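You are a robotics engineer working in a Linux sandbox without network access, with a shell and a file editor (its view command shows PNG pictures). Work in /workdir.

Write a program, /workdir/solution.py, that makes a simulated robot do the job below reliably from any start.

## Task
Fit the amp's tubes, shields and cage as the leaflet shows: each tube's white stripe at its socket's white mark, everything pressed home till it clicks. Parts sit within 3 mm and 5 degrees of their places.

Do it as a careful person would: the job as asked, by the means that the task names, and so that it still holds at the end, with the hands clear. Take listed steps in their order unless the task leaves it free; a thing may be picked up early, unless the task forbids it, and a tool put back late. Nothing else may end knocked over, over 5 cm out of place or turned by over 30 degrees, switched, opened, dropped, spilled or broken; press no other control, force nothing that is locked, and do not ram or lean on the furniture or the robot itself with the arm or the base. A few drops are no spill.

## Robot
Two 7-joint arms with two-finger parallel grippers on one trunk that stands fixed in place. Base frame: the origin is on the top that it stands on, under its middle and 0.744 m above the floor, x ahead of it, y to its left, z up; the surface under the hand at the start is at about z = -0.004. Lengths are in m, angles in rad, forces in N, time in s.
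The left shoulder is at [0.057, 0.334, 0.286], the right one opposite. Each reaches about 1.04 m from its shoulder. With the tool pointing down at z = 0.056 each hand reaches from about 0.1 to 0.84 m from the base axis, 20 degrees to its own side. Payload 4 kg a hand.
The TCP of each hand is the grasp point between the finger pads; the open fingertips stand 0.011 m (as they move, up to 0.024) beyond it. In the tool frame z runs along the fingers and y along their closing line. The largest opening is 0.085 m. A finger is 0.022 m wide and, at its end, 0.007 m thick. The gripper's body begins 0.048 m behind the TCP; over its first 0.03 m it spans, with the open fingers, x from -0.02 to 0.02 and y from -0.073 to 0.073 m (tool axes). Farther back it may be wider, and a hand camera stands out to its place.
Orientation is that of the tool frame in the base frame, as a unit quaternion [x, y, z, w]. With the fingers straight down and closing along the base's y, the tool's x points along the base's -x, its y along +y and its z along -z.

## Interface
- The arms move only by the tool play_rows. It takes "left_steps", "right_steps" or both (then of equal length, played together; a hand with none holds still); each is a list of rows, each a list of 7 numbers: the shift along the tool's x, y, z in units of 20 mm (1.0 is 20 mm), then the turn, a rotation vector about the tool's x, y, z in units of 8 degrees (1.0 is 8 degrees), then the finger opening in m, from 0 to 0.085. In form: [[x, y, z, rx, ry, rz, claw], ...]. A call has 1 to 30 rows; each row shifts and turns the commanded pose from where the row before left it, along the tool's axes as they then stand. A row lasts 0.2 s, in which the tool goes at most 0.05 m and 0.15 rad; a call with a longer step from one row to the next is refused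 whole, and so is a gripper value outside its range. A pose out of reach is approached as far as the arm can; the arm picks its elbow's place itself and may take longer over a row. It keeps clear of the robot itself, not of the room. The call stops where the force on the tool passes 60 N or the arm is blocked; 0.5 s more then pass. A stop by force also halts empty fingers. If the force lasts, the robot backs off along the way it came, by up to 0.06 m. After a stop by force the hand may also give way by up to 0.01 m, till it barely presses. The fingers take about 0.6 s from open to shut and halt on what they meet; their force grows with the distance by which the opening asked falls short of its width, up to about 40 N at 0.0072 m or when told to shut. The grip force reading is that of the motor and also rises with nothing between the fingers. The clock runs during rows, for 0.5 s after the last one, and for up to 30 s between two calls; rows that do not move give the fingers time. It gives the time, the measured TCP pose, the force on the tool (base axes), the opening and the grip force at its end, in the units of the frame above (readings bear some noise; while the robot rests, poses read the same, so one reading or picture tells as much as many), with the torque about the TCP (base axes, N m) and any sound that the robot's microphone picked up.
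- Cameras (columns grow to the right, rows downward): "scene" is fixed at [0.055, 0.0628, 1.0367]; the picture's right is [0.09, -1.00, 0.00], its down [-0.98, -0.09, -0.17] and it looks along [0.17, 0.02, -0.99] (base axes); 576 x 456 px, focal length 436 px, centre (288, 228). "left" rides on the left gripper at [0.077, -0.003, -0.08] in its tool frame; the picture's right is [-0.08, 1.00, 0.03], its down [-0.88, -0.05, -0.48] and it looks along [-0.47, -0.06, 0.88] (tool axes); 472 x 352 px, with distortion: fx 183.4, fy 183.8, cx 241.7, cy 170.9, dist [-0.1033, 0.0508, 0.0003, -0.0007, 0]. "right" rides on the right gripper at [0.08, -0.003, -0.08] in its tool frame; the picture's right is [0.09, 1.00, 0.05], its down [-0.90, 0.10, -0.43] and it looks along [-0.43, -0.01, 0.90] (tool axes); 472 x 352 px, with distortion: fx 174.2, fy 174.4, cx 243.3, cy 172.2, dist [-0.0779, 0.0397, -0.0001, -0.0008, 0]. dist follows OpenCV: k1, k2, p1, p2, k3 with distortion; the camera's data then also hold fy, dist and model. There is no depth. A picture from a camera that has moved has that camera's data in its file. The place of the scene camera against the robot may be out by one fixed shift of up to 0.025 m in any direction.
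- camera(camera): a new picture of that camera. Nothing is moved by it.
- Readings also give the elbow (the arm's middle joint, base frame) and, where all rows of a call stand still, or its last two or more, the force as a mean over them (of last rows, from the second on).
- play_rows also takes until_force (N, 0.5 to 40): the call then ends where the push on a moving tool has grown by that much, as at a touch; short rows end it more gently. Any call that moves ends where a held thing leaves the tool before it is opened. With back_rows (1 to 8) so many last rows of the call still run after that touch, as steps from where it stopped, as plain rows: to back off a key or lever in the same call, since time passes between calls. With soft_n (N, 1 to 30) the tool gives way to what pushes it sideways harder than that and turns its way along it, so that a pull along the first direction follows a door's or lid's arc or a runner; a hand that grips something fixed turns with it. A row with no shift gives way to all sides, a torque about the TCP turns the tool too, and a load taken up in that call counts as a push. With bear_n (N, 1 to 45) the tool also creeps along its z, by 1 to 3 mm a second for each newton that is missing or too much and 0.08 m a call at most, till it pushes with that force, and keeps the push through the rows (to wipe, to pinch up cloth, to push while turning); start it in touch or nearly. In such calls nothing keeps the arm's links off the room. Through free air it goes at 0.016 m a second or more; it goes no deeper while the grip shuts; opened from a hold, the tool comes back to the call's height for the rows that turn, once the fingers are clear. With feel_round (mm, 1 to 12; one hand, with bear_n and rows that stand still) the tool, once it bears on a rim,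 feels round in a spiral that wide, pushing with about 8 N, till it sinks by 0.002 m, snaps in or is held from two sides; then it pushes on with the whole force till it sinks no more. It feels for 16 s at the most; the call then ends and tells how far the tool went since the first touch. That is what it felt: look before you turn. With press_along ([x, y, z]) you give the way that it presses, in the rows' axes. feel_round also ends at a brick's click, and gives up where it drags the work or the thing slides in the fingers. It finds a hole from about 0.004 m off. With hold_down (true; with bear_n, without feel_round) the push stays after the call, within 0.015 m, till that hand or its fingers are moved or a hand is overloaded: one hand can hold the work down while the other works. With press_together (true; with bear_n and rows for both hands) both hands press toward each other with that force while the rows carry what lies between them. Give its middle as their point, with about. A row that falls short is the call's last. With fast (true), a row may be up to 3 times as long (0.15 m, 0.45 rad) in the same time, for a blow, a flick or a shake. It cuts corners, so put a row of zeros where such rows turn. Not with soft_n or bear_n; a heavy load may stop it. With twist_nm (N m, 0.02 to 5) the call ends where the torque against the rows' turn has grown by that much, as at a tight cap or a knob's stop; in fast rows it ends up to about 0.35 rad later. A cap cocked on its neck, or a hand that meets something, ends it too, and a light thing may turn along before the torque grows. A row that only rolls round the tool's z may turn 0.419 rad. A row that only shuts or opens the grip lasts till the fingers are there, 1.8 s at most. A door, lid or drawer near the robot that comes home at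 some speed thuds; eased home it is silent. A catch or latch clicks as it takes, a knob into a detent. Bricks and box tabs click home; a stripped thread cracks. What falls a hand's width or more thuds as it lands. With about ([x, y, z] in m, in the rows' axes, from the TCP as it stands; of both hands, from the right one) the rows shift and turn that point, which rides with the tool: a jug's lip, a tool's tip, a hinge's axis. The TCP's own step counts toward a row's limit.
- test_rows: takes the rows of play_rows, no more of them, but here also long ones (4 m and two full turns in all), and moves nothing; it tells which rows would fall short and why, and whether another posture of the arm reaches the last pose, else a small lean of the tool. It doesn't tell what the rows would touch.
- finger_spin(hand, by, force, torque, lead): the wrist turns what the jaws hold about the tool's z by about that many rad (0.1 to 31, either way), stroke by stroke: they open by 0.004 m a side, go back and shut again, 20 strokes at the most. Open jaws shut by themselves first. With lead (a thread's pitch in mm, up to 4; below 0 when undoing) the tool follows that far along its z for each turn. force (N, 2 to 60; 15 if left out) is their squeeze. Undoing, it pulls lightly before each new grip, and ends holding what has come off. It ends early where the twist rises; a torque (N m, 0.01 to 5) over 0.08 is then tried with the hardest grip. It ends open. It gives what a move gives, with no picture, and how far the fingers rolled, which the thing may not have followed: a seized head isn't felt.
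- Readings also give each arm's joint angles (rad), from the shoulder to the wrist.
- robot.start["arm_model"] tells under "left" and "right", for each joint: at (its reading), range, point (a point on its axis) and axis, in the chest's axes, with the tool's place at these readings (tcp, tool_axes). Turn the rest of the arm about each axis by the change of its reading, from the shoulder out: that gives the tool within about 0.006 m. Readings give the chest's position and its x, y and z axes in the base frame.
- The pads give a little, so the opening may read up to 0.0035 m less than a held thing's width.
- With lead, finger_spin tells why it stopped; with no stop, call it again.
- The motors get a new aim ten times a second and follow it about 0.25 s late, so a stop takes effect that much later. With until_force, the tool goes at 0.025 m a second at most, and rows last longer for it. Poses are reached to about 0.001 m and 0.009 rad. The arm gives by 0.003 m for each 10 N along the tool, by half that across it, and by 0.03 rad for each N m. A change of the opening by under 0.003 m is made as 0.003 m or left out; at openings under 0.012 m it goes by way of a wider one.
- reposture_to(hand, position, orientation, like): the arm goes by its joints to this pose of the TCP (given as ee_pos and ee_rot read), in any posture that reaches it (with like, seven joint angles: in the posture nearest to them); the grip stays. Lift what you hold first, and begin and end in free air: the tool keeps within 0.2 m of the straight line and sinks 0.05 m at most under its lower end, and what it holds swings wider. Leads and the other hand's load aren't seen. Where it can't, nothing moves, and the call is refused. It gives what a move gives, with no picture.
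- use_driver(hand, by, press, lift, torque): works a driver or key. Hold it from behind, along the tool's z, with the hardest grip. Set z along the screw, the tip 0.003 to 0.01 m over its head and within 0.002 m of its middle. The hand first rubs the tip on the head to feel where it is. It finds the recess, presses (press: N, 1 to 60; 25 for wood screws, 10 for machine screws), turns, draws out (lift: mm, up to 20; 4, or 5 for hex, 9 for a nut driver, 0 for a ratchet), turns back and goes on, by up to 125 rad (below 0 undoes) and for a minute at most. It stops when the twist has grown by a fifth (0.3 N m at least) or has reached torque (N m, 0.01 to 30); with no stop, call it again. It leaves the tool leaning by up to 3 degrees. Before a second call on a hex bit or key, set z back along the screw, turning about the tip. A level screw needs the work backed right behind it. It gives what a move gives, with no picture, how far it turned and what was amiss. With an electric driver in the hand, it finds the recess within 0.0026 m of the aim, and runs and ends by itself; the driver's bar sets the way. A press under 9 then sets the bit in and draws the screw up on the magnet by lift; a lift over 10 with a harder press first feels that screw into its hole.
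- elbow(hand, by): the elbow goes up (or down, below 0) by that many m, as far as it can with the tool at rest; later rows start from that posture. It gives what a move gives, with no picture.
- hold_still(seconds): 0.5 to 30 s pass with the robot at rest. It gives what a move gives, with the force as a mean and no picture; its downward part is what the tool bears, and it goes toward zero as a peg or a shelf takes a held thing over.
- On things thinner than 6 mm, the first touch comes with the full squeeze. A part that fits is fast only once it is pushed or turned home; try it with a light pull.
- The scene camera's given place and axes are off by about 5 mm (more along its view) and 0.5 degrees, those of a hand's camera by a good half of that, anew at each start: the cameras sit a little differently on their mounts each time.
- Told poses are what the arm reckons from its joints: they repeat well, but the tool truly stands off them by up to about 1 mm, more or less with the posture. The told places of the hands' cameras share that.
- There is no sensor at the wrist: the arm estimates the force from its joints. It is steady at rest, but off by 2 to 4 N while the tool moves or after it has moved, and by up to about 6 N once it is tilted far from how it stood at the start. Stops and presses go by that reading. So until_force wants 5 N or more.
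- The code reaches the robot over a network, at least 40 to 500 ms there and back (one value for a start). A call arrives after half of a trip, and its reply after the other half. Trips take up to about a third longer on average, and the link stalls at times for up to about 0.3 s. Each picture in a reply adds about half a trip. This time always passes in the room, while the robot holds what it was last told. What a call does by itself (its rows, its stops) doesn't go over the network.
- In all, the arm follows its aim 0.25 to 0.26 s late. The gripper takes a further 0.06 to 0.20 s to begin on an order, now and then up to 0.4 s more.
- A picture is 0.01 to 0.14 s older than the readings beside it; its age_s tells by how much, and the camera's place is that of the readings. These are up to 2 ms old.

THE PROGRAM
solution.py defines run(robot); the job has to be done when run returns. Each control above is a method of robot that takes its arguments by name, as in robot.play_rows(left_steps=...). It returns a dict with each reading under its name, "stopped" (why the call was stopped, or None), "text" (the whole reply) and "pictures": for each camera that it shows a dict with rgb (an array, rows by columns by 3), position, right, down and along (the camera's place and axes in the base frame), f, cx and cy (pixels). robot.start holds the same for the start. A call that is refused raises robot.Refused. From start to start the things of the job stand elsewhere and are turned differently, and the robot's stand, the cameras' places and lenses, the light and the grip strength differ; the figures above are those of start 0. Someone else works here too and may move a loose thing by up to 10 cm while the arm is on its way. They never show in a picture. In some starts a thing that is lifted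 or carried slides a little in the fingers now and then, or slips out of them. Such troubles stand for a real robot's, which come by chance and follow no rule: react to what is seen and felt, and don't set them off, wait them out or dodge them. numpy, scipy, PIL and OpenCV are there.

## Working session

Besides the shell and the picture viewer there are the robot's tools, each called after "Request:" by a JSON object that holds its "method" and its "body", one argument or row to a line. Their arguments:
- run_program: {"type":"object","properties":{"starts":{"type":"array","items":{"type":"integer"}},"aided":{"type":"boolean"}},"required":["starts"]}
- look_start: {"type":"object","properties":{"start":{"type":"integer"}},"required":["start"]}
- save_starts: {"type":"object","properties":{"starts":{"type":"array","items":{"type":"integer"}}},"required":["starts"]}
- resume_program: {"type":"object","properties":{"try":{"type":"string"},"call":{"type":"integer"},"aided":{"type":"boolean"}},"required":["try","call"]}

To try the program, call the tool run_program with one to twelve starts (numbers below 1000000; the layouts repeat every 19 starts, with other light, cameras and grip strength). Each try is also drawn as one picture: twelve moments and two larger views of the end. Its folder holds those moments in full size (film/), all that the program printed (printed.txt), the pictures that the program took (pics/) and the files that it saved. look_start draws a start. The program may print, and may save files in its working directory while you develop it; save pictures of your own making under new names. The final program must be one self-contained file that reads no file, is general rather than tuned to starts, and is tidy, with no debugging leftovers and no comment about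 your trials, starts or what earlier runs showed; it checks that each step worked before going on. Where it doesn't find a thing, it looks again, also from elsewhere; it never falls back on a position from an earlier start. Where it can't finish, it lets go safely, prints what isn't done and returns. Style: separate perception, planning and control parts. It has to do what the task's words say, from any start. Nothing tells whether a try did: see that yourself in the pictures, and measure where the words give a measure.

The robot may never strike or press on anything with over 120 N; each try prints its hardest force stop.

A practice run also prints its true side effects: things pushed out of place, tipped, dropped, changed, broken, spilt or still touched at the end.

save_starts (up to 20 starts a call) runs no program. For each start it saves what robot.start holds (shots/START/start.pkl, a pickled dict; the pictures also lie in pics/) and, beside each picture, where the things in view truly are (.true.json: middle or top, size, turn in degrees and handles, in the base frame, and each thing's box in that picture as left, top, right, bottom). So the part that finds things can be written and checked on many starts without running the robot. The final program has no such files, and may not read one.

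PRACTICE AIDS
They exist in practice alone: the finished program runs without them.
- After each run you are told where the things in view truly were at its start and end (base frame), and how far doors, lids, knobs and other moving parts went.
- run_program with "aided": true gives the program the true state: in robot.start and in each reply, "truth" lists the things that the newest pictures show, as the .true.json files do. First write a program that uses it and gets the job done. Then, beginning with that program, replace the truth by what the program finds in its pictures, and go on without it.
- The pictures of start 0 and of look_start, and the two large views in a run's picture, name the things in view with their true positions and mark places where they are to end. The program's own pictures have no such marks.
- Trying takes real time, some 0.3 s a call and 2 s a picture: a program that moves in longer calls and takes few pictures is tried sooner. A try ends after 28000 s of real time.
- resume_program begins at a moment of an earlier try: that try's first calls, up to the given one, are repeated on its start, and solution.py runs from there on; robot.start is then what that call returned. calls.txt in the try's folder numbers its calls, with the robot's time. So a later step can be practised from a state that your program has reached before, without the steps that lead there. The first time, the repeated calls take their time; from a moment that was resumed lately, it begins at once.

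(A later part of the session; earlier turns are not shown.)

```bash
            block(pose(), (-1, -2, -1), (2, -0.58, 0.15))]


def fingertip(''')
rep('t_job','def overhead(','''# Where along the row of sockets to look, from which azimuth and elevation, and the camera's rolls.
CALIBRATION_VIEWS = [(0.03, 115, 48, range(0, 360, 30)), (0.06, 180, 62, range(0, 360, 30)),
                     (-0.06, 180, 62, range(0, 360, 30)), (0.02, 180, 80, (0, 15, -15)),
                     (0, 180, 85, (90, 75, 105)), (-0.02, 180, 80, (180, 165, 195))]


def overhead(''')
between('f_bench','    def survey(',None,'''    def plan(self, views, height):
        return Map(views, (0.33, 0, self.amp.bench + height * self.amp.scale), (0.39, 0.54), self.screens())

    def locate_holder(self, views):
        self.holder = None
        self.holder = find_holder(self.plan(views, 0.02), views, self.amp, self.screens())

    def survey(self, views, wanted):
        """Finds the wanted parts and whatever else lies about."""
        wanted, self.loose, self.clutter = list(wanted), [], []
        DEBUG["found"] = []  # DEV
        if self.holder is not None:
            self.admit(self.fits([([Part(kind, self.amp.scale, self.holder @ pose(self.amp.scale * np.array(hole)))], 0.004)
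                                  for hole in HOLDER_HOLES for kind in set(wanted) if kind.is_tube], views), wanted)
        plan, high_plan = self.plan(views, 0.016), self.plan(views, SHIELD.length)
        for kind in (CAGE, RECTIFIER, PREAMP, POWER, SHIELD):
            if kind in wanted:
                self.admit(self.fits(self.guesses(kind, plan, high_plan), views), wanted)
        DEBUG["plan"] = plan  # DEV
        self.clutter = find_clutter(self.plan(views, 0.015), self.amp.bench, self.solids())

    def refit_near(self, part, views):
        """Fits the holder and the loose parts next to a part anew, from its close views."""
        if self.holder is not None and self.holder_solids()[0].distance(part.middle) < 0.07:
            screens = self.amp.solids() + [loose.solid() for loose in self.loose]
            frame, support = fit_holder(self.holder, views, self.amp, screens, 0.006)
            self.holder = frame if support > 0.3 else self.holder
        for near in self.loose:
            if near is not part and near.solid().distance(part.middle) < 0.07:
                found = best_fit([near], views, self.screens(near), 0.005)
                near.frame = found.frame if found.score > FOUND else near.frame
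''')
open('../src/e_parts.py','a').write('''

def refine(part, views, solids):
    """A loose part fitted to close views with all its freedoms, and turned the right way round."""
    guesses, anchor = [part], part.point(EZ * part.kind.anchor)
    if part.kind.is_tube and part.axis[2] < 0.9:
        guesses = [part.moved(expm(pivot(anchor, EZ * angle))) for angle in angles_to(360, 20)]
    part = best_fit(guesses, views, solids, 0.006)
    tilts = [pivot(anchor, 0.05 * part.frame[:3, i]) for i in range(3 if part.kind is CAGE else 2)]
    part = fit_part(part, [slide(0.002 * way) for way in (EX, EY, EZ)] + tilts * int(abs(part.axis[2]) < 0.9), views, solids)
    part.score *= np.sqrt(likeness(part, views, solids))
    return part if part.kind.is_tube or top_evidence(part, views, solids) > 0 else part.flipped()
''')
E
cat > harness.py <<'E'
import os; os.environ["OMP_NUM_THREADS"]=os.environ["OPENBLAS_NUM_THREADS"]="1"
import sys, pickle, time, copy, importlib.util, shutil, glob
shutil.copy('/workdir/dev/sol.py','sol_copy.py')
spec=importlib.util.spec_from_file_location('sol','sol_copy.py'); sol=importlib.util.module_from_spec(spec); sys.modules['sol']=sol; spec.loader.exec_module(sol)
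import numpy as np, cv2
cv2.setNumThreads(1)
np.set_printoptions(precision=4,suppress=True,linewidth=250)
sol.View.__getstate__=lambda s:{k:v for k,v in s.__dict__.items() if k not in('tone','robot_range')}
sol.Kind.__reduce__=lambda k:{'preamp tube':'PREAMP','power tube':'POWER','rectifier':'RECTIFIER','shield':'SHIELD','cage':'CAGE'}[k.name]
RESUME=None
class Spy:
    def __init__(s,r): s.r=r; s.n=0; s.start=r.start; s.Refused=r.Refused; s.t=0; s.truth=None
    def __getattr__(s,name):
        f=getattr(s.r,name)
        def call(**k):
            out=f(**k); s.n+=1; s.t=out.get('t',s.t)
            if out.get('truth'): s.truth=out['truth']
            if out.get('heard') or (out.get('stopped') and 'until_force' not in k): sol.note('event',call=name,heard=out.get('heard'),stopped=out.get('stopped'),L=out.get('left_ee_pos'),R=out.get('right_ee_pos'))
            return out
        return call
def run(robot):
    spy=Spy(robot); log=open('log.txt','w'); count=[0]; t0=time.time(); os.makedirs('n',exist_ok=True)
    def short(v):
        if isinstance(v,float): return f'{v:.4g}'
        if isinstance(v,(list,tuple)): return '('+' '.join(map(short,v))+')'
        return str(v)
    def note(tag,**k):
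        count[0]+=1
        big=('views','bench','part','found','screens','amp','leaflet','grasp','wanted','seat_part','mounts')
        s=' '.join(f'{a}={short(b)}' for a,b in k.items() if not isinstance(b,(sol.Part,sol.Bench)) and (a not in big or a=='found'))
        if spy.truth and 'views' in k and 'part' in k:
            key=k['part'].kind.name.split()[0]; k['truth']=spy.truth
            s+=' TRUTH '+str([(t['centre'],t['yaw'],t['tilt']) for t in spy.truth if key in t['name'] or (tag=='verify' and 'chassis' in t['name'])])
        log.write(f"{count[0]} c{spy.n} t{spy.t:.0f} cpu{time.process_time():.0f} r{time.time()-t0:.0f} {tag} {k['part'].kind.name if 'part' in k else ''} {s}\n"); log.flush()
        if 'views' in k or 'bench' in k: pickle.dump(k,open(f'n/{count[0]:03d}_{tag}.pkl','wb'))
    def checkpoint(job):
        job.body.robot=None; job.body.readings.pop('pictures',None); pickle.dump(job,open(f'n/ck_{spy.n}.pkl','wb')); job.body.robot=spy; note('checkpoint')
    sol.note,sol.checkpoint=note,checkpoint
    if RESUME:
        job=pickle.load(open(RESUME,'rb')); job.body.robot=spy; spy.n=int(RESUME.split('_')[-1][:-4])
    else: job=sol.Job(spy)
    job.work()
E
cat > mk.sh <<'E'
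#!/bin/bash
# dev build: dev/sol.py = all sources; solution.py = harness. optional arg: checkpoint to resume from
cd /workdir; for f in src/*.py; do cat $f; echo; echo; done > dev/sol.py; python3 -m py_compile dev/sol.py
if [ -n "$1" ]; then sed "s|^RESUME=None|RESUME='/workdir/$1'|" dev/harness.py > solution.py; else cp dev/harness.py solution.py; fi
E
./mk.sh; head -5 ../runs/015_start0/calls.txt | cut -c1-200; sed -n 20,26p ../runs/015_start0/calls.txt | cut -c1-200
```

```text
1 1.4 s play_rows
2 4.5 s reposture_to
3 6.0 s play_rows
4 7.5 s play_rows
5 9.2 s play_rows
20 37.9 s camera
21 45.7 s reposture_to
22 53.2 s reposture_to
23 54.3 s play_rows
24 55.3 s reposture_to
25 56.8 s play_rows
26 58.1 s play_rows
```

Request:
{"method": "run_program", "body": {
  "starts": [0,7],
  "aided": true
}}

```text
start 0: the program crashed; ended at 31 s after 13 calls; force stops 0; side effects: none; picture: runs/016_start0/film.png
truly, at the start (base frame, m): preamp tube middle [0.184, 0.22, 0.01], turned -36.0 degrees; preamp tube middle [0.474, 0.296, 0.01], turned 171.0 degrees; power tube middle [0.377, 0.22, 0.011], turned -109.0 degrees; rectifier tube middle [0.305, 0.272, 0.052], turned 63.0 degrees; tube shield middle [0.223, -0.033, 0.014], turned 39.0 degrees; tube shield middle [0.166, -0.234, 0.014], turned -9.0 degrees; tube cage middle [0.417, -0.272, 0.021], turned 110.0 degrees; black tone knob middle [0.437, 0.385, 0.004], turned -61.0 degrees; amp chassis middle [0.394, 0.014, 0.057], turned -90.0 degrees; tube holder middle [0.332, 0.278, 0.007], turned -78.0 degrees; gold volume knob middle [0.343, 0.424, 0.004], turned -95.0 degrees; leaflet middle [0.619, 0.025, 0.126], turned -90.0 degrees; black tone knob middle [0.288, 0.412, 0.004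], turned -110.0 degrees; soapbar pickup middle [0.376, 0.541, 0.011], turned 41.0 degrees; soapbar pickup middle [0.307, 0.501, 0.011], turned 13.0 degrees
truly, at the end (base frame, m): preamp tube middle [0.184, 0.22, 0.01], turned -36.0 degrees; preamp tube middle [0.474, 0.296, 0.01], turned 171.0 degrees; power tube middle [0.377, 0.22, 0.011], turned -109.0 degrees; rectifier tube middle [0.305, 0.272, 0.052], turned 63.0 degrees; tube shield middle [0.223, -0.033, 0.014], turned 39.0 degrees; tube shield middle [0.166, -0.234, 0.014], turned -9.0 degrees; tube cage middle [0.417, -0.272, 0.021], turned 110.0 degrees; gold volume knob middle [0.343, 0.424, 0.004], turned -95.0 degrees; black tone knob middle [0.437, 0.385, 0.004], turned -61.0 degrees; black tone knob middle [0.288, 0.412, 0.004], turned -110.0 degrees; soapbar pickup middle [0.307, 0.501, 0.011], turned 13.0 degrees; soapbar pickup middle [0.376, 0.541, 0.011], turned 41.0 degrees; tube holder middle [0.332, 0.278, 0.007], turned -78.0 degrees; gold volume knob middle [0.194, 0.417, 0.004], turned -122.0 degrees; soapbar pickup middle [0.176, 0.515, 0.011], turned -21.0 degrees; amp chassis middle [0.394, 0.014, 0.057], turned -90.0 degrees
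Traceback (most recent call last):
  File "solution.py", line 42, in run
    job.work()
    ~~~~~~~~^^
  File "/workdir/runs/016_start0/sol_copy.py", line 2118, in work
    self.find_amp()
    ~~~~~~~~~~~~~^^
  File "/workdir/runs/016_start0/sol_copy.py", line 1838, in find_amp
    raise Setback("the leaflet is not in sight")
sol.Setback: the leaflet is not in sight

start 7: the program crashed; ended at 26 s after 13 calls; force stops 0; side effects: none; picture: runs/016_start7/film.png
truly, at the start (base frame, m): preamp tube middle [0.232, 0.269, 0.006], turned -106.0 degrees; preamp tube middle [0.466, 0.296, 0.006], turned -100.0 degrees; power tube middle [0.307, 0.197, 0.048], turned -11.0 degrees; rectifier tube middle [0.365, 0.304, 0.007], turned 104.0 degrees; tube shield middle [0.144, -0.082, 0.01], turned 34.0 degrees; tube shield middle [0.109, -0.218, 0.01], turned 175.0 degrees; tube cage middle [0.335, -0.296, 0.018], turned 42.0 degrees; black tone knob middle [0.475, 0.359, -0.001], turned -130.0 degrees; gold volume knob middle [0.364, 0.356, -0.001], turned -93.0 degrees; soapbar pickup middle [0.447, 0.422, 0.004], turned -44.0 degrees; tube holder middle [0.277, 0.201, 0.002], turned -97.0 degrees; black tone knob middle [0.288, 0.339, -0.001], turned -122.0 degrees; soapbar pickup middle [0.34, 0.434, 0.004], turned -5.0 degrees; amp chassis middle [0.349, -0.024, 0.057], turned -93.0 degrees; leaflet middle [0.6, -0.039, 0.13], turned -93.0 degrees; gold volume knob middle [0.259, 0.389, -0.001], turned -139.0 degrees
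truly, at the end (base frame, m): preamp tube middle [0.232, 0.269, 0.006], turned -106.0 degrees; preamp tube middle [0.466, 0.296, 0.006], turned -100.0 degrees; power tube middle [0.307, 0.197, 0.048], turned -11.0 degrees; rectifier tube middle [0.365, 0.304, 0.007], turned 104.0 degrees; tube shield middle [0.144, -0.082, 0.01], turned 34.0 degrees; tube shield middle [0.109, -0.218, 0.01], turned 175.0 degrees; tube cage middle [0.335, -0.296, 0.018], turned 42.0 degrees; soapbar pickup middle [0.34, 0.434, 0.004], turned -5.0 degrees; soapbar pickup middle [0.447, 0.422, 0.004], turned -44.0 degrees; gold volume knob middle [0.364, 0.356, -0.001], turned -93.0 degrees; black tone knob middle [0.475, 0.359, -0.001], turned -130.0 degrees; black tone knob middle [0.288, 0.339, -0.001], turned -122.0 degrees; gold volume knob middle [0.259, 0.389, -0.001], turned -139.0 degrees; soapbar pickup middle [0.24, 0.449, 0.004], turned -54.0 degrees; tube holder middle [0.277, 0.201, 0.002], turned -97.0 degrees
Traceback (most recent call last):
  File "solution.py", line 42, in run
    job.work()
    ~~~~~~~~^^
  File "/workdir/runs/016_start7/sol_copy.py", line 2118, in work
    self.find_amp()
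    ~~~~~~~~~~~~~^^
  File "/workdir/runs/016_start7/sol_copy.py", line 1838, in find_amp
    raise Setback("the leaflet is not in sight")
sol.Setback: the leaflet is not in sight
```

```bash
cd /workdir && wc -l src/*.py && ls runs | tail -5
```

```text
   141 src/a_head.py
   117 src/b_kit.py
   150 src/c_view.py
   144 src/cc_edges.py
    93 src/d_amp.py
   157 src/e_parts.py
   233 src/f_bench.py
    40 src/g_held.py
    91 src/m_arm.py
   248 src/n_world.py
   209 src/p_grasp.py
   115 src/r_body.py
   374 src/t_job.py
  2112 total
013_start0
014_start0
015_start0
016_start0
016_start7
```

```bash
cd /workdir && cat src/a_head.py src/b_kit.py src/c_view.py
```

```text
"""Fits a tube amp's tubes, shields and cage with two arms.

A part that lies on the bench is lifted by one hand and passed to the other, which takes it by
its top. The free hand's camera then measures how it is held, and the part is lowered onto its
seat and pressed home.

Sections: geometry, the kit, perception, planning, control, the job.
"""
from copy import copy
from dataclasses import dataclass, field, replace
from functools import cached_property, lru_cache, partial

import cv2
import numpy as np
from scipy import ndimage
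from scipy.linalg import expm
from scipy.optimize import least_squares
from scipy.spatial.transform import Rotation

# ======================================================================================
# Geometry
# ======================================================================================

EX, EY, EZ = np.eye(3)
DOWN = np.diag([-1.0, 1.0, -1.0])
HANDS = ("left", "right")
DEBUG = {}  # DEV
note = checkpoint = lambda *a, **k: None  # DEV


def other(hand):
    return "right" if hand == "left" else "left"


def unit(v):
    v = np.asarray(v, float)
    return v / (np.linalg.norm(v, axis=-1, keepdims=True) + 1e-12)


def turn(rotvec):
    return Rotation.from_rotvec(rotvec).as_matrix()


def rotvec(matrix):
    return Rotation.from_matrix(matrix).as_rotvec()


def wrap(angle):
    return (angle + np.pi) % (2 * np.pi) - np.pi


def angle_between(a, b):
    return float(np.arccos(np.clip(unit(a) @ unit(b), -1, 1)))


def heading(angle):
    angle = np.asarray(angle, float)
    return np.stack([np.cos(angle), np.sin(angle), np.zeros_like(angle)], -1)


def pose(position=(0, 0, 0), axes=np.eye(3)):
    matrix = np.eye(4)
    matrix[:3, :3], matrix[:3, 3] = axes, position
    return matrix


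def spin(angle):
    return pose(axes=turn(EZ * angle))


def inverse(matrix):
    return pose(-matrix[:3, :3].T @ matrix[:3, 3], matrix[:3, :3].T)


def carry(matrix, points):
    return np.asarray(points, float) @ matrix[:3, :3].T + matrix[:3, 3]


def axes_from(z, x_hint):
    """Axes with the given z, and x as near to the hint as can be."""
    z = unit(z)
    y = np.cross(z, x_hint)
    if np.linalg.norm(y) < 1e-6:
        y = np.cross(z, np.roll(x_hint, 1))
    y = unit(y)
    return np.column_stack([np.cross(y, z), y, z])


def grid(*ticks):
    return np.stack(np.meshgrid(*ticks, indexing="ij"), -1).reshape(-1, len(ticks))


def interpolate(start, end, step, swing):
    """Evenly spaced poses after `start` up to `end`, at most a step and a swing apart."""
    shift, twist = end[:3, 3] - start[:3, 3], rotvec(start[:3, :3].T @ end[:3, :3])
    count = max(1, int(np.ceil(max(np.linalg.norm(shift) / step, np.linalg.norm(twist) / swing))))
    return [pose(start[:3, 3] + shift * share, start[:3, :3] @ turn(twist * share))
            for share in np.arange(1, count + 1) / count]


def angles_to(degrees, step):
    return np.radians(np.arange(0, degrees, step))


def bearing(azimuth, elevation):
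    return np.cos(elevation) * heading(azimuth) + np.sin(elevation) * EZ


@dataclass
class Solid:
    """A box, or a cylinder along its z, given by its middle's pose and its half sizes."""
    frame: np.ndarray
    half: np.ndarray
    is_round: bool = False

    def distance(self, points):
        local = (points - self.frame[:3, 3]) @ self.frame[:3, :3]
        if self.is_round:
            over = np.stack([np.hypot(local[..., 0], local[..., 1]) - self.half[0],
                             np.abs(local[..., 2]) - self.half[2]], -1)
        else:
            over = np.abs(local) - self.half
        return np.sqrt((np.maximum(over, 0) ** 2).sum(-1)) + np.minimum(over.max(-1), 0)

    def hides(self, eye, points):
        """Whether the lines from the eye to the points pass through the solid."""
        start = carry(inverse(self.frame), eye)
        run = carry(inverse(self.frame), points) - start + 1e-12
        ends = np.stack([(-self.half - start) / run, (self.half - start) / run])
        enter, leave = ends.min(0).max(-1), ends.max(0).min(-1)
        if self.is_round:
            square = (run[..., :2] ** 2).sum(-1)
            middle = -(run[..., :2] @ start[:2]) / square
            chord = np.sqrt(np.maximum(middle ** 2 - (start[:2] @ start[:2] - self.half[0] ** 2) / square, 0))
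            enter, leave = np.maximum(enter, middle - chord), np.minimum(leave, middle + chord)
        return np.maximum(enter, 0) < np.minimum(leave, 1)


def block(frame, low, high, is_round=False):
    low, high = np.asarray(low, float), np.asarray(high, float)
    return Solid(frame @ pose((low + high) / 2), (high - low) / 2, is_round)
# ======================================================================================
# The kit. Sizes are nominal; one common scale is measured on the amp.
# ======================================================================================

# The amp's frame lies on the bench under its row of sockets: x to its back, y to its left.
# The sockets' marks face its front.
SOCKET_Y = np.array([0.108, 0.045, -0.035, -0.095])
SOCKET_TOP, SOCKET_RADIUS, PIN_CIRCLE = 0.0754, 0.0155, 0.0088
CHASSIS = np.array([(-0.05, -0.15, 0.009), (0.12, 0.15, 0.062)])
TRANSFORMERS = np.array([(0.045, -0.125, 0.062), (0.115, 0.125, 0.13)])
CONTROLS = np.array([(-0.066, -0.135, 0.018), (-0.05, 0.05, 0.052)])
PLATE = np.array([(-0.023, -0.119, 0.062), (0.023, -0.011, 0.066)])

HOLDER = np.array([(-0.119, -0.0245, 0.003), (0.119, 0.0245, 0.022)])
HOLDER_PAD = np.array([(-0.12, -0.03, 0.0), (0.12, 0.03, 0.003)])
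HOLDER_HOLES = [(x, 0, 0.01) for x in (-0.09, -0.03, 0.03, 0.09)]
PAGE_WIDTH, PAGE_HEIGHT, PAGE_LEAN = 0.412, 0.285, 0.42

PINS, LABEL, BASE_TOP = 0.012, (0.0185, 0.0235), 0.033
CAGE_BAR = 0.0585


@dataclass
class Amp:
    frame: np.ndarray
    scale: float

    @property
    def bench(self):
        return self.frame[2, 3]

    def point(self, local):
        return carry(self.frame, self.scale * np.asarray(local, float))

    def socket(self, index):
        return self.point([0, SOCKET_Y[index], SOCKET_TOP])

    def nudged(self, change):
        """Shifted by x, y, z, turned about the vertical and scaled."""
        return Amp(pose(change[:3]) @ self.frame @ spin(change[3]), self.scale + change[4])

    def solids(self):
        return [block(self.frame, *self.scale * box) for box in (CHASSIS * [(1, 1, 0), (1, 1, 1)], TRANSFORMERS, CONTROLS)]


@dataclass(frozen=True)
class Kind:
    """A sort of part. Its frame lies at its foot, with z toward its top; seated, it has the amp's axes."""
    name: str
    length: float
    radius: float
    top_radius: float
    base_tone: tuple = ()
    half_width: float = 0.0

    @property
    def is_tube(self):
        return bool(self.base_tone)

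    @property
    def anchor(self):
        """The height of its most telling spot."""
        return (PINS + BASE_TOP) / 2 if self.is_tube else self.length / 2


PREAMP = Kind("preamp tube", 0.0715, 0.0142, 0.0132, (0.92, 0.58, 0.33))
POWER = Kind("power tube", 0.0895, 0.0155, 0.0145, (0.3, 0.3, 0.3))
RECTIFIER = Kind("rectifier", 0.0965, 0.016, 0.0151, (1.1, 0.32, 0.3))
SHIELD = Kind("shield", 0.077, 0.0185, 0.0185)
CAGE = Kind("cage", 0.106, 0.0265, 0.0265, half_width=0.058)

# The leaflet's steps: each part and where its foot sits in the amp's frame.
STEPS = [(kind, (0, y, SOCKET_TOP - PINS)) for kind, y in zip((PREAMP, PREAMP, POWER, RECTIFIER), SOCKET_Y)]
STEPS += [(SHIELD, (0, y, CHASSIS[1, 2])) for y in SOCKET_Y[:2]]
STEPS += [(CAGE, (0, SOCKET_Y[2:].mean(), CHASSIS[1, 2]))]


@dataclass(eq=False)
class Part:
    kind: Kind
    scale: float
    frame: np.ndarray
    score: float = 0.0

    @property
    def length(self):
        return self.kind.length * self.scale

    @property
    def radius(self):
        return self.kind.radius * self.scale

    @property
    def axis(self):
        return self.frame[:3, 2]

    @property
    def middle(self):
        return carry(self.frame, EZ * self.length / 2)

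    @property
    def corners(self):
        side = max(self.radius, self.kind.half_width * self.scale)
        return np.array([(-self.radius, -side, 0), (self.radius, side, self.length)])

    def point(self, local):
        return carry(self.frame, self.scale * np.asarray(local, float))

    def moved(self, matrix):
        return replace(self, frame=matrix @ self.frame)

    def flipped(self):
        """The same place, with top and foot exchanged."""
        return replace(self, frame=self.frame @ pose(EZ * self.length, np.diag([1.0, -1.0, -1.0])))

    def solid(self):
        return block(self.frame, *self.corners, self.kind is not CAGE)
# ======================================================================================
# Perception: pictures
# ======================================================================================

@lru_cache(64)
def mount_pose(*values):
    return pose(values[:3], turn(values[3:]))


class View:
    """A picture with its camera. `mount` corrects the told place of the camera.

    `drift` is how many pixels the whole picture may be off against the frame that it is used in.
    """

    def __init__(self, data, camera, mount=None):
        self.camera, self.tools, self.blockers = camera, {}, np.empty((0, 4))
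        self.drift = 0.0
        self.rgb = np.asarray(data["rgb"])[..., :3].astype(np.uint8)
        axes = np.column_stack([data["right"], data["down"], data["along"]])
        self.told = pose(data["position"], Rotation.from_matrix(axes).as_matrix())
        self.mount = np.zeros(6) if mount is None else mount
        self.focal = np.array([data["f"], data.get("fy", data["f"])], float)
        self.centre = np.array([data["cx"], data["cy"]], float)
        self.dist = np.array(data.get("dist", np.zeros(5)), float)

    def frame(self, mount=None):
        return self.told @ mount_pose(*(self.mount if mount is None else mount))

    @property
    def eye(self):
        return self.frame()[:3, 3]

    def project(self, points, mount=None):
        """Pixels of points; those behind the camera land far outside the picture."""
        local = carry(inverse(self.frame(mount)), points)
        depth = np.maximum(local[..., 2], 1e-4)
        x, y = (np.clip(local[..., i] / depth, -4, 4) for i in (0, 1))
        k1, k2, p1, p2, k3 = self.dist
        r2 = np.minimum(x * x + y * y, 5.0)
        gain = 1 + r2 * (k1 + r2 * (k2 + r2 * k3))
        bent = np.stack([x * gain + 2 * p1 * x * y + p2 * (r2 + 2 * x * x),
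                         y * gain + 2 * p2 * x * y + p1 * (r2 + 2 * y * y)], -1)
        return np.where(local[..., 2:] > 0.01, bent * self.focal + self.centre, -1e3)

    def rays(self, pixels):
        matrix = np.array([[self.focal[0], 0, self.centre[0]],
                           [0, self.focal[1], self.centre[1]], [0, 0, 1]])
        flat = cv2.undistortPointsIter(np.asarray(pixels, float).reshape(-1, 1, 2), matrix, self.dist,
                                       None, None, (cv2.TERM_CRITERIA_COUNT, 30, 0))[:, 0]
        return unit(np.column_stack([flat, np.ones(len(flat))])) @ self.frame()[:3, :3].T

    def inside(self, pixels, border=2):
        return ((pixels > border) & (pixels < np.array(self.rgb.shape[1::-1]) - 1 - border)).all(-1)

    @cached_property
    def robot_range(self):
        """For each pixel the distance to the robot's own arms and hands, or 9 m."""
        rows, columns = self.rgb.shape[:2]
        pixels = grid(np.arange(0.5, rows, 2), np.arange(0.5, columns, 2))[:, ::-1]
        rays = self.rays(pixels).astype(np.float32)
        nearest = np.full(len(rays), 9, np.float32)
        for ball in self.blockers:
            offset, radius = ball[:3] - self.eye, ball[3] + 0.002
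            distance = np.linalg.norm(offset)
            if distance > radius + 0.002:
                hit = rays @ np.float32(offset) > np.sqrt(distance ** 2 - radius ** 2)
                nearest[hit] = np.minimum(nearest[hit], distance - radius)
        nearest = cv2.morphologyEx(nearest.reshape(-1, (columns + 1) // 2), cv2.MORPH_OPEN, disc(4))
        return cv2.resize(nearest, (columns, rows), interpolation=cv2.INTER_NEAREST)

    def sees(self, points, solids=()):
        """Which points lie in the picture, hidden neither by the robot nor by the solids."""
        pixels = self.project(points)
        seen = self.inside(pixels) & (sample(self.robot_range, pixels) > np.linalg.norm(points - self.eye, axis=-1))
        if len(solids) and seen.any():
            low, high = points[seen].min(0), points[seen].max(0)
            shares = np.linspace(0, 1, 12)
            path = self.eye + shares[:, None] * ((low + high) / 2 - self.eye)
            cone = shares * np.linalg.norm(high - low) / 2 + np.linalg.norm(path[1] - path[0]) / 2
            for solid in solids:
                if (solid.distance(path) < cone).any():
                    seen[seen] = ~solid.hides(self.eye, points[seen])
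        return seen

    @cached_property
    def tone(self):
        """The picture's colours as multiples of the bench top's, which removes cast and exposure."""
        bench = grid(np.arange(0, 0.56, 0.01), np.arange(-0.48, 0.5, 0.01), [0.0])
        pixels = self.project(bench[self.sees(bench)])
        colours = sample(self.rgb, pixels) if len(pixels) > 100 else self.rgb.reshape(-1, 3)
        colours = colours.astype(np.float32) + 2
        level = colours.mean(1, keepdims=True)
        return (self.rgb.astype(np.float32) + 2) / (np.median(colours / level, axis=0) * np.median(level))

    def seen_from(self, hand):
        """The same view in the frame of a hand's tool as that stood."""
        view = copy(self)
        view.tone, view.robot_range = self.tone, self.robot_range
        view.told = inverse(self.tools[hand]) @ self.told
        view.drift = 0.0 if hand == self.camera else 1.5
        return view

    def colours(self, points, solids=()):
        """The colours at those of the points that are seen."""
        return sample(self.tone, self.project(points[self.sees(points, solids)]))

    def plan_view(self, sheet, solids=()):
        """The colours at the points of a sheet, and which of them are seen."""
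        return sample(self.tone, self.project(sheet)), self.sees(sheet, solids)


def sheet_at(frame, reach, step):
    """A square of points in the frame's xy plane; the first index runs along x."""
    reach = np.broadcast_to(reach, 2)
    x, y = (np.arange(-round(r / step), round(r / step) + 1) * step for r in reach)
    return carry(frame, grid(x, y, [0.0])).reshape(len(x), len(y), 3)


def disc(radius):
    return cv2.getStructuringElement(cv2.MORPH_ELLIPSE, (2 * radius + 1,) * 2)


def blur(image, sigma):
    return cv2.GaussianBlur(np.float32(image), (0, 0), sigma)


def correlate(image, kernel):
    return cv2.filter2D(np.float32(image), -1, np.float32(kernel), borderType=cv2.BORDER_CONSTANT)


def peaks(image, spacing, floor):
    """Indices of the local maxima above the floor, the highest first."""
    found = np.argwhere((image == ndimage.maximum_filter(image, 2 * spacing + 1)) & (image > floor))
    return found[np.argsort(-image[tuple(found.T)])]


def summit(before, middle, after):
    """Offset of the top of a parabola through three neighbouring values."""
    return np.clip(0.5 * (after - before) / np.maximum(2 * middle - before - after, 1e-9), -1, 1)


def sample(image, pixels):
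    """Bilinear samples of an image; zero outside it."""
    shape = pixels.shape[:-1]
    flat = pixels.reshape(-1, 2).astype(np.float32)
    count = len(flat)
    flat = np.vstack([flat, np.zeros((-count % 512 or 512, 2), np.float32)]).reshape(-1, 512, 2)
    values = cv2.remap(image, flat, None, cv2.INTER_LINEAR)
    return values.reshape((-1,) + image.shape[2:])[:count].reshape(shape + image.shape[2:])
```

```bash
cd /workdir && cat src/cc_edges.py src/d_amp.py
```

```text
# ======================================================================================
# Perception: fitting outlines to the edges in pictures
# ======================================================================================

def cut(curve, count):
    """A curve over 0..1 as short pieces of four points each."""
    return curve(((np.arange(count * 4) + 0.5) / (count * 4))[:, None]).reshape(count, 4, 3)


def straight(start, end, size=0.01):
    start, end = np.asarray(start, float), np.asarray(end, float)
    return cut(lambda share: start + share * (end - start), max(1, round(np.linalg.norm(end - start) / size)))


def circle(centre, radius, size=0.008):
    return cut(lambda share: centre + radius * heading(2 * np.pi * share[:, 0]), max(6, round(6.3 * radius / size)))


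def drum_outline(eye, low, high, radius, rims=(True, True), lids=(True, True)):
    """The edges of a cylinder along z that show from the eye. A lid is an end that nothing covers."""
    facing, side = np.arctan2(eye[1], eye[0]), np.hypot(eye[0], eye[1])
    pieces = [np.empty((0, 4, 3))]
    if side > 1.5 * radius:
        for sign in (-1, 1):
            flank = radius * heading(facing + sign * np.arccos(radius / side))
            pieces.append(straight(flank + low * EZ, flank + high * EZ))
    for height, outward, has_rim, is_lid in zip((low, high), (-1, 1), rims, lids):
        if has_rim:
            arcs = circle(height * EZ, radius)
            in_front = (arcs[..., :2] @ eye[:2]).min(1) > radius ** 2
            pieces.append(arcs[in_front | (is_lid and outward * unit(eye - height * EZ)[2] > 0.1)])
    return np.vstack(pieces)


def box_outline(eye, low, high, size=0.012):
    corners = np.array([low, high], float)
    pieces = []
    for along in range(3):
        a, b = (along + 1) % 3, (along + 2) % 3
        for i, j in np.ndindex(2, 2):
            if (2 * i - 1) * (eye[a] - corners[i, a]) > 0 or (2 * j - 1) * (eye[b] - corners[j, b]) > 0:
                ends = corners.copy()
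                ends[:, a], ends[:, b] = corners[i, a], corners[j, b]
                pieces.append(straight(*ends, size))
    return np.vstack(pieces)


def slide(way):
    """A freedom of a fit: a shift by up to the given way."""
    return pose(way, np.zeros((3, 3))) - np.diag([0, 0, 0, 1])


def pivot(point, twist):
    """A freedom of a fit: a turn about a point by up to the given rotation vector."""
    skew = np.cross(np.eye(3), twist)
    return pose(-skew @ point, skew) - np.diag([0, 0, 0, 1])


def on_bench(point, way, angle):
    return [slide(EX * way), slide(EY * way), pivot(point, EZ * angle)]


class EdgeSearch:
    """The edges that lie across an outline in several views, and how the freedoms shift the outline."""

    STEP = 0.5

    def __init__(self, outline, frame, freedoms, views, solids):
        found, whole = [], 1e-9
        for view in views:
            pieces = carry(frame, outline(carry(inverse(frame), view.eye)))
            pixels = view.project(pieces)
            lengths = np.linalg.norm(pixels[:, 0] - pixels[:, -1], axis=1)
            seen = view.sees(pieces, solids).all(1) & (lengths > 1)
            whole += np.minimum(lengths / 5, 1).sum()
            if seen.any():
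                middles, pixels = pieces[seen].mean(1), pixels[seen]
                normals = unit(np.gradient(pixels, axis=1)[..., ::-1] * [1, -1])
                moved = view.project(np.array([middles] + [middles + 0.01 * carry(f, middles) for f in freedoms]))
                slopes = ((moved[1:] - moved[0]) * normals.mean(1)).sum(-1).T / 0.01
                if any(view.drift for view in views):
                    slopes = np.hstack([slopes, view.drift * normals.mean(1)])
                found.append((view, pixels, normals, slopes, np.minimum(lengths[seen] / 5, 1)))
        self.count = sum(len(f[1]) for f in found)
        if not self.count:
            return
        self.slopes, self.weights = np.vstack([f[3] for f in found]), np.concatenate([f[4] for f in found])
        self.in_sight = self.weights.sum() / whole
        reach = min(int(np.linalg.norm(self.slopes, axis=1).max() * 1.2) + 5, 50)
        self.offsets = np.arange(-reach, reach + 0.1, self.STEP)
        colours = np.vstack([sample(view.tone, pixels[:, :, None] + normals[:, :, None] * self.offsets[:, None]).mean(1)
                             for view, pixels, normals, _, _ in found])
        rise = np.sqrt((np.gradient(colours, self.STEP, axis=1) ** 2).mean(-1))
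        before, after = np.roll(rise, 1, axis=1), np.roll(rise, -1, axis=1)
        contrast = (rise / (colours.mean(-1) + 0.15)) ** 2
        self.strength = contrast / (contrast + 0.045 ** 2) * (rise >= before) * (rise > after)
        self.places = self.offsets + self.STEP * summit(before, rise, after)

    def spread(self, sigma):
        taps = np.arange(-int(6 * sigma), int(6 * sigma) + 1) * self.STEP
        spread = np.exp(ndimage.grey_dilation(np.log(self.strength + 1e-6), mode="nearest",
                                              structure=-0.5 * (taps[None] / sigma) ** 2))
        spread[:, [0, -1]] = 0
        return np.float32(spread)

    def support(self, trials, sigma):
        """For each row of values the share of the outline that lies on edges."""
        columns = np.clip(np.float32(trials @ self.slopes.T - self.offsets[0]) / self.STEP, 0, len(self.offsets) - 1)
        rows = np.tile(np.arange(self.count, dtype=np.float32), (len(trials), 1))
        return cv2.remap(self.spread(sigma), columns, rows, cv2.INTER_LINEAR) @ self.weights / self.weights.sum()

    def merit(self, values):
        """The support beyond what the pictures' edges give by chance."""
        chance = self.spread(0.7).mean(1) @ self.weights / self.weights.sum()
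        return float((self.support(values[None], 0.7)[0] - chance) / (1 - chance)) * min(1, self.in_sight / 0.5)

    def best(self):
        """The values with the most support: a random search that narrows, then least squares."""
        random, count = np.random.default_rng(0), self.slopes.shape[1]
        span = np.median(np.linalg.norm(self.slopes, axis=1))
        trials = np.vstack([np.zeros(count), random.uniform(-1, 1, (60 * count ** 2, count))])
        for scatter in (0.15, 0.06, 0.025):
            kept = trials[np.argsort(-self.support(trials, max(0.7, scatter * span * 0.6)))[:12]]
            trials = np.vstack([kept, kept.repeat(8 * count, 0) + random.normal(0, scatter, (96 * count, count))])
        values, every = kept[0], np.arange(self.count)
        for sigma in (1.0, 1.0, 0.8, 0.8, 0.7, 0.7):
            pull = self.strength * np.exp(-0.5 * ((self.places - (self.slopes @ values)[:, None]) / sigma) ** 2)
            nearest = pull.argmax(1)
            weighted = self.slopes.T * (pull[every, nearest] * self.weights)
            values = np.linalg.solve(weighted @ self.slopes + 2 * np.eye(count), weighted @ self.places[every, nearest])
        return values


def fit_outline(outline, frame, freedoms, views, solids=(), rounds=(1.0, 0.25)):
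    """The pose near `frame` at which the outline lies best on the pictures' edges, and its support."""
    support = 0.0
    for share in rounds:
        search = EdgeSearch(outline, frame, np.multiply(freedoms, share), views, solids)
        if search.count < 8:
            return frame, 0.0
        values = search.best()
        frame = expm(np.tensordot(values[:len(freedoms)] * share, freedoms, 1)) @ frame
        support = search.merit(values)
    return frame, support
# ======================================================================================
# Perception: the amp, and the cameras' true places
# ======================================================================================

def warmth(tone):
    """Near 0 on grey things, about 1 on orange and red ones."""
    return (tone[..., 0] - tone[..., 2]) / (tone.mean(-1) + 0.1)


def redness(tone):
    return (tone[..., 0] - tone[..., 1]) / (tone.mean(-1) + 0.1)


def spot_amp(views):
    """A first guess at the amp from its row of sockets: orange, orange, black, red."""
    sheet = sheet_at(pose((0.35, 0, SOCKET_TOP - 0.005)), (0.25, 0.45), 0.002)
    best, best_score = None, 0.1
    shares = (SOCKET_Y - SOCKET_Y[0]) / (SOCKET_Y[3] - SOCKET_Y[0])
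    for view in views:
        tone, seen = view.plan_view(sheet)
        warm, red = blur(warmth(tone) * seen, 2.5), blur(redness(tone) * seen, 2.5)
        dark = -np.log(blur(tone.mean(-1), 2.5) + 0.05)
        warm_spots = cv2.morphologyEx(warm, cv2.MORPH_TOPHAT, disc(10))
        dark_spots = cv2.morphologyEx(dark, cv2.MORPH_TOPHAT, disc(10))
        spots = peaks(warm_spots, 5, 0.15)[:60]
        for first in spots:
            for last in spots:
                span = sheet[tuple(first)] - sheet[tuple(last)]
                scale = np.linalg.norm(span) / (SOCKET_Y[0] - SOCKET_Y[3])
                if not 0.82 < scale < 1.2:
                    continue
                row = [tuple(np.rint(first + share * (last - first)).astype(int)) for share in shares]
                between = [tuple(np.rint(first + share * (last - first)).astype(int)) for share in (0.155, 0.5, 0.85)]
                score = min(warm_spots[row[0]], warm_spots[row[1]], dark_spots[row[2]], warm_spots[row[3]],
                            2 * (red[row[3]] - red[row[0]])) - max(0, *(warm[cell] - 0.25 for cell in between))
                if score > best_score:
                    axes = axes_from(EZ, np.cross(span, EZ))
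                    origin = sheet[tuple(first)] - scale * axes @ [0, SOCKET_Y[0], SOCKET_TOP]
                    best, best_score = Amp(pose(origin, axes), scale), score
    return best


def sight_socket(view, amp, index, reach):
    """The pixel of an empty socket's middle, found by its ring of pin holes; None if unseen."""
    step, centre = 0.0004, amp.socket(index)
    frame = pose(centre, amp.frame[:3, :3] * amp.scale)
    if not view.sees(sheet_at(frame, 0.014, 0.014)).all() or unit(view.eye - centre)[2] < 0.55:
        return None
    local = sheet_at(pose(), 0.02, step)
    radius = np.linalg.norm(local, axis=-1)
    holes = PIN_CIRCLE * heading(np.radians(np.arange(22.5, 360, 45)))
    dots = np.exp(-0.5 * (np.linalg.norm(local[:, :, None] - holes, axis=-1).min(-1) / 0.0012) ** 2)
    band = np.abs(radius - PIN_CIRCLE - 0.0003) < 0.003
    dots = np.float32((dots[band].mean() - dots) * band)
    sheet = sheet_at(frame, 0.02 + reach, step)
    tone = sample(view.tone, view.project(sheet))
    blob = cv2.matchTemplate(np.float32(warmth(tone)), np.float32(radius < SOCKET_RADIUS), cv2.TM_CCOEFF_NORMED)
    light = np.log(tone[..., 0] + 0.05)
    light -= blur(light, 6)
    energy = cv2.matchTemplate(light ** 2, np.float32(band), cv2.TM_CCORR)
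    match = cv2.matchTemplate(light, dots, cv2.TM_CCORR) / np.sqrt(np.maximum(energy, 1e-6) * (dots ** 2).sum())
    near = np.linalg.norm(np.indices(blob.shape).T - np.unravel_index(blob.argmax(), blob.shape), axis=-1).T < 18
    i, j = np.unravel_index(np.argmax((match * near)[1:-1, 1:-1]), np.subtract(match.shape, 2)) + np.array([1, 1])
    if blob.max() < 0.5 or match[i, j] < 0.55:
        return None
    offset = np.array([i + summit(*match[i - 1:i + 2, j]), j + summit(*match[i, j - 1:j + 2])]) - len(match) // 2
    return view.project(carry(frame, [*offset * step, 0]))


def calibrate(views, amp, mounts):
    """Fits the amp and corrects the hand cameras' mounts, from views with the hands turned many ways.

    Gives the amp, or None if a camera saw too few sockets.
    """
    for reach in (0.016, 0.005):
        sights = [(k, index, pixel) for k, view in enumerate(views) for index in (0, 1, 3)
                  if (pixel := sight_socket(view, amp, index, reach)) is not None]
        if any(len({k for k, _, _ in sights if views[k].camera == hand}) < 3 for hand in HANDS):
            return None

        def misfit(values):
            trial, errors = amp.nudged(values[:5]), values[17:].reshape(-1, 3)
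            mount = dict(zip(HANDS, values[5:17].reshape(2, 6)))
            pixels = [views[k].project(trial.socket(index) + errors[k], mount[views[k].camera]) - pixel
                      for k, index, pixel in sights]
            return np.concatenate([np.ravel(pixels) / 0.25, errors.ravel() / 0.0004,
                                   values[5:17] / np.tile(np.repeat([0.004, 0.006], 3), 2)])

        start = np.concatenate([np.zeros(5), mounts["left"], mounts["right"], np.zeros(3 * len(views))])
        values = least_squares(misfit, start, loss="soft_l1", f_scale=2, x_scale=0.003, max_nfev=25).x
        amp = amp.nudged(values[:5])
        mounts["left"][:], mounts["right"][:] = values[5:11], values[11:17]
    return amp
```

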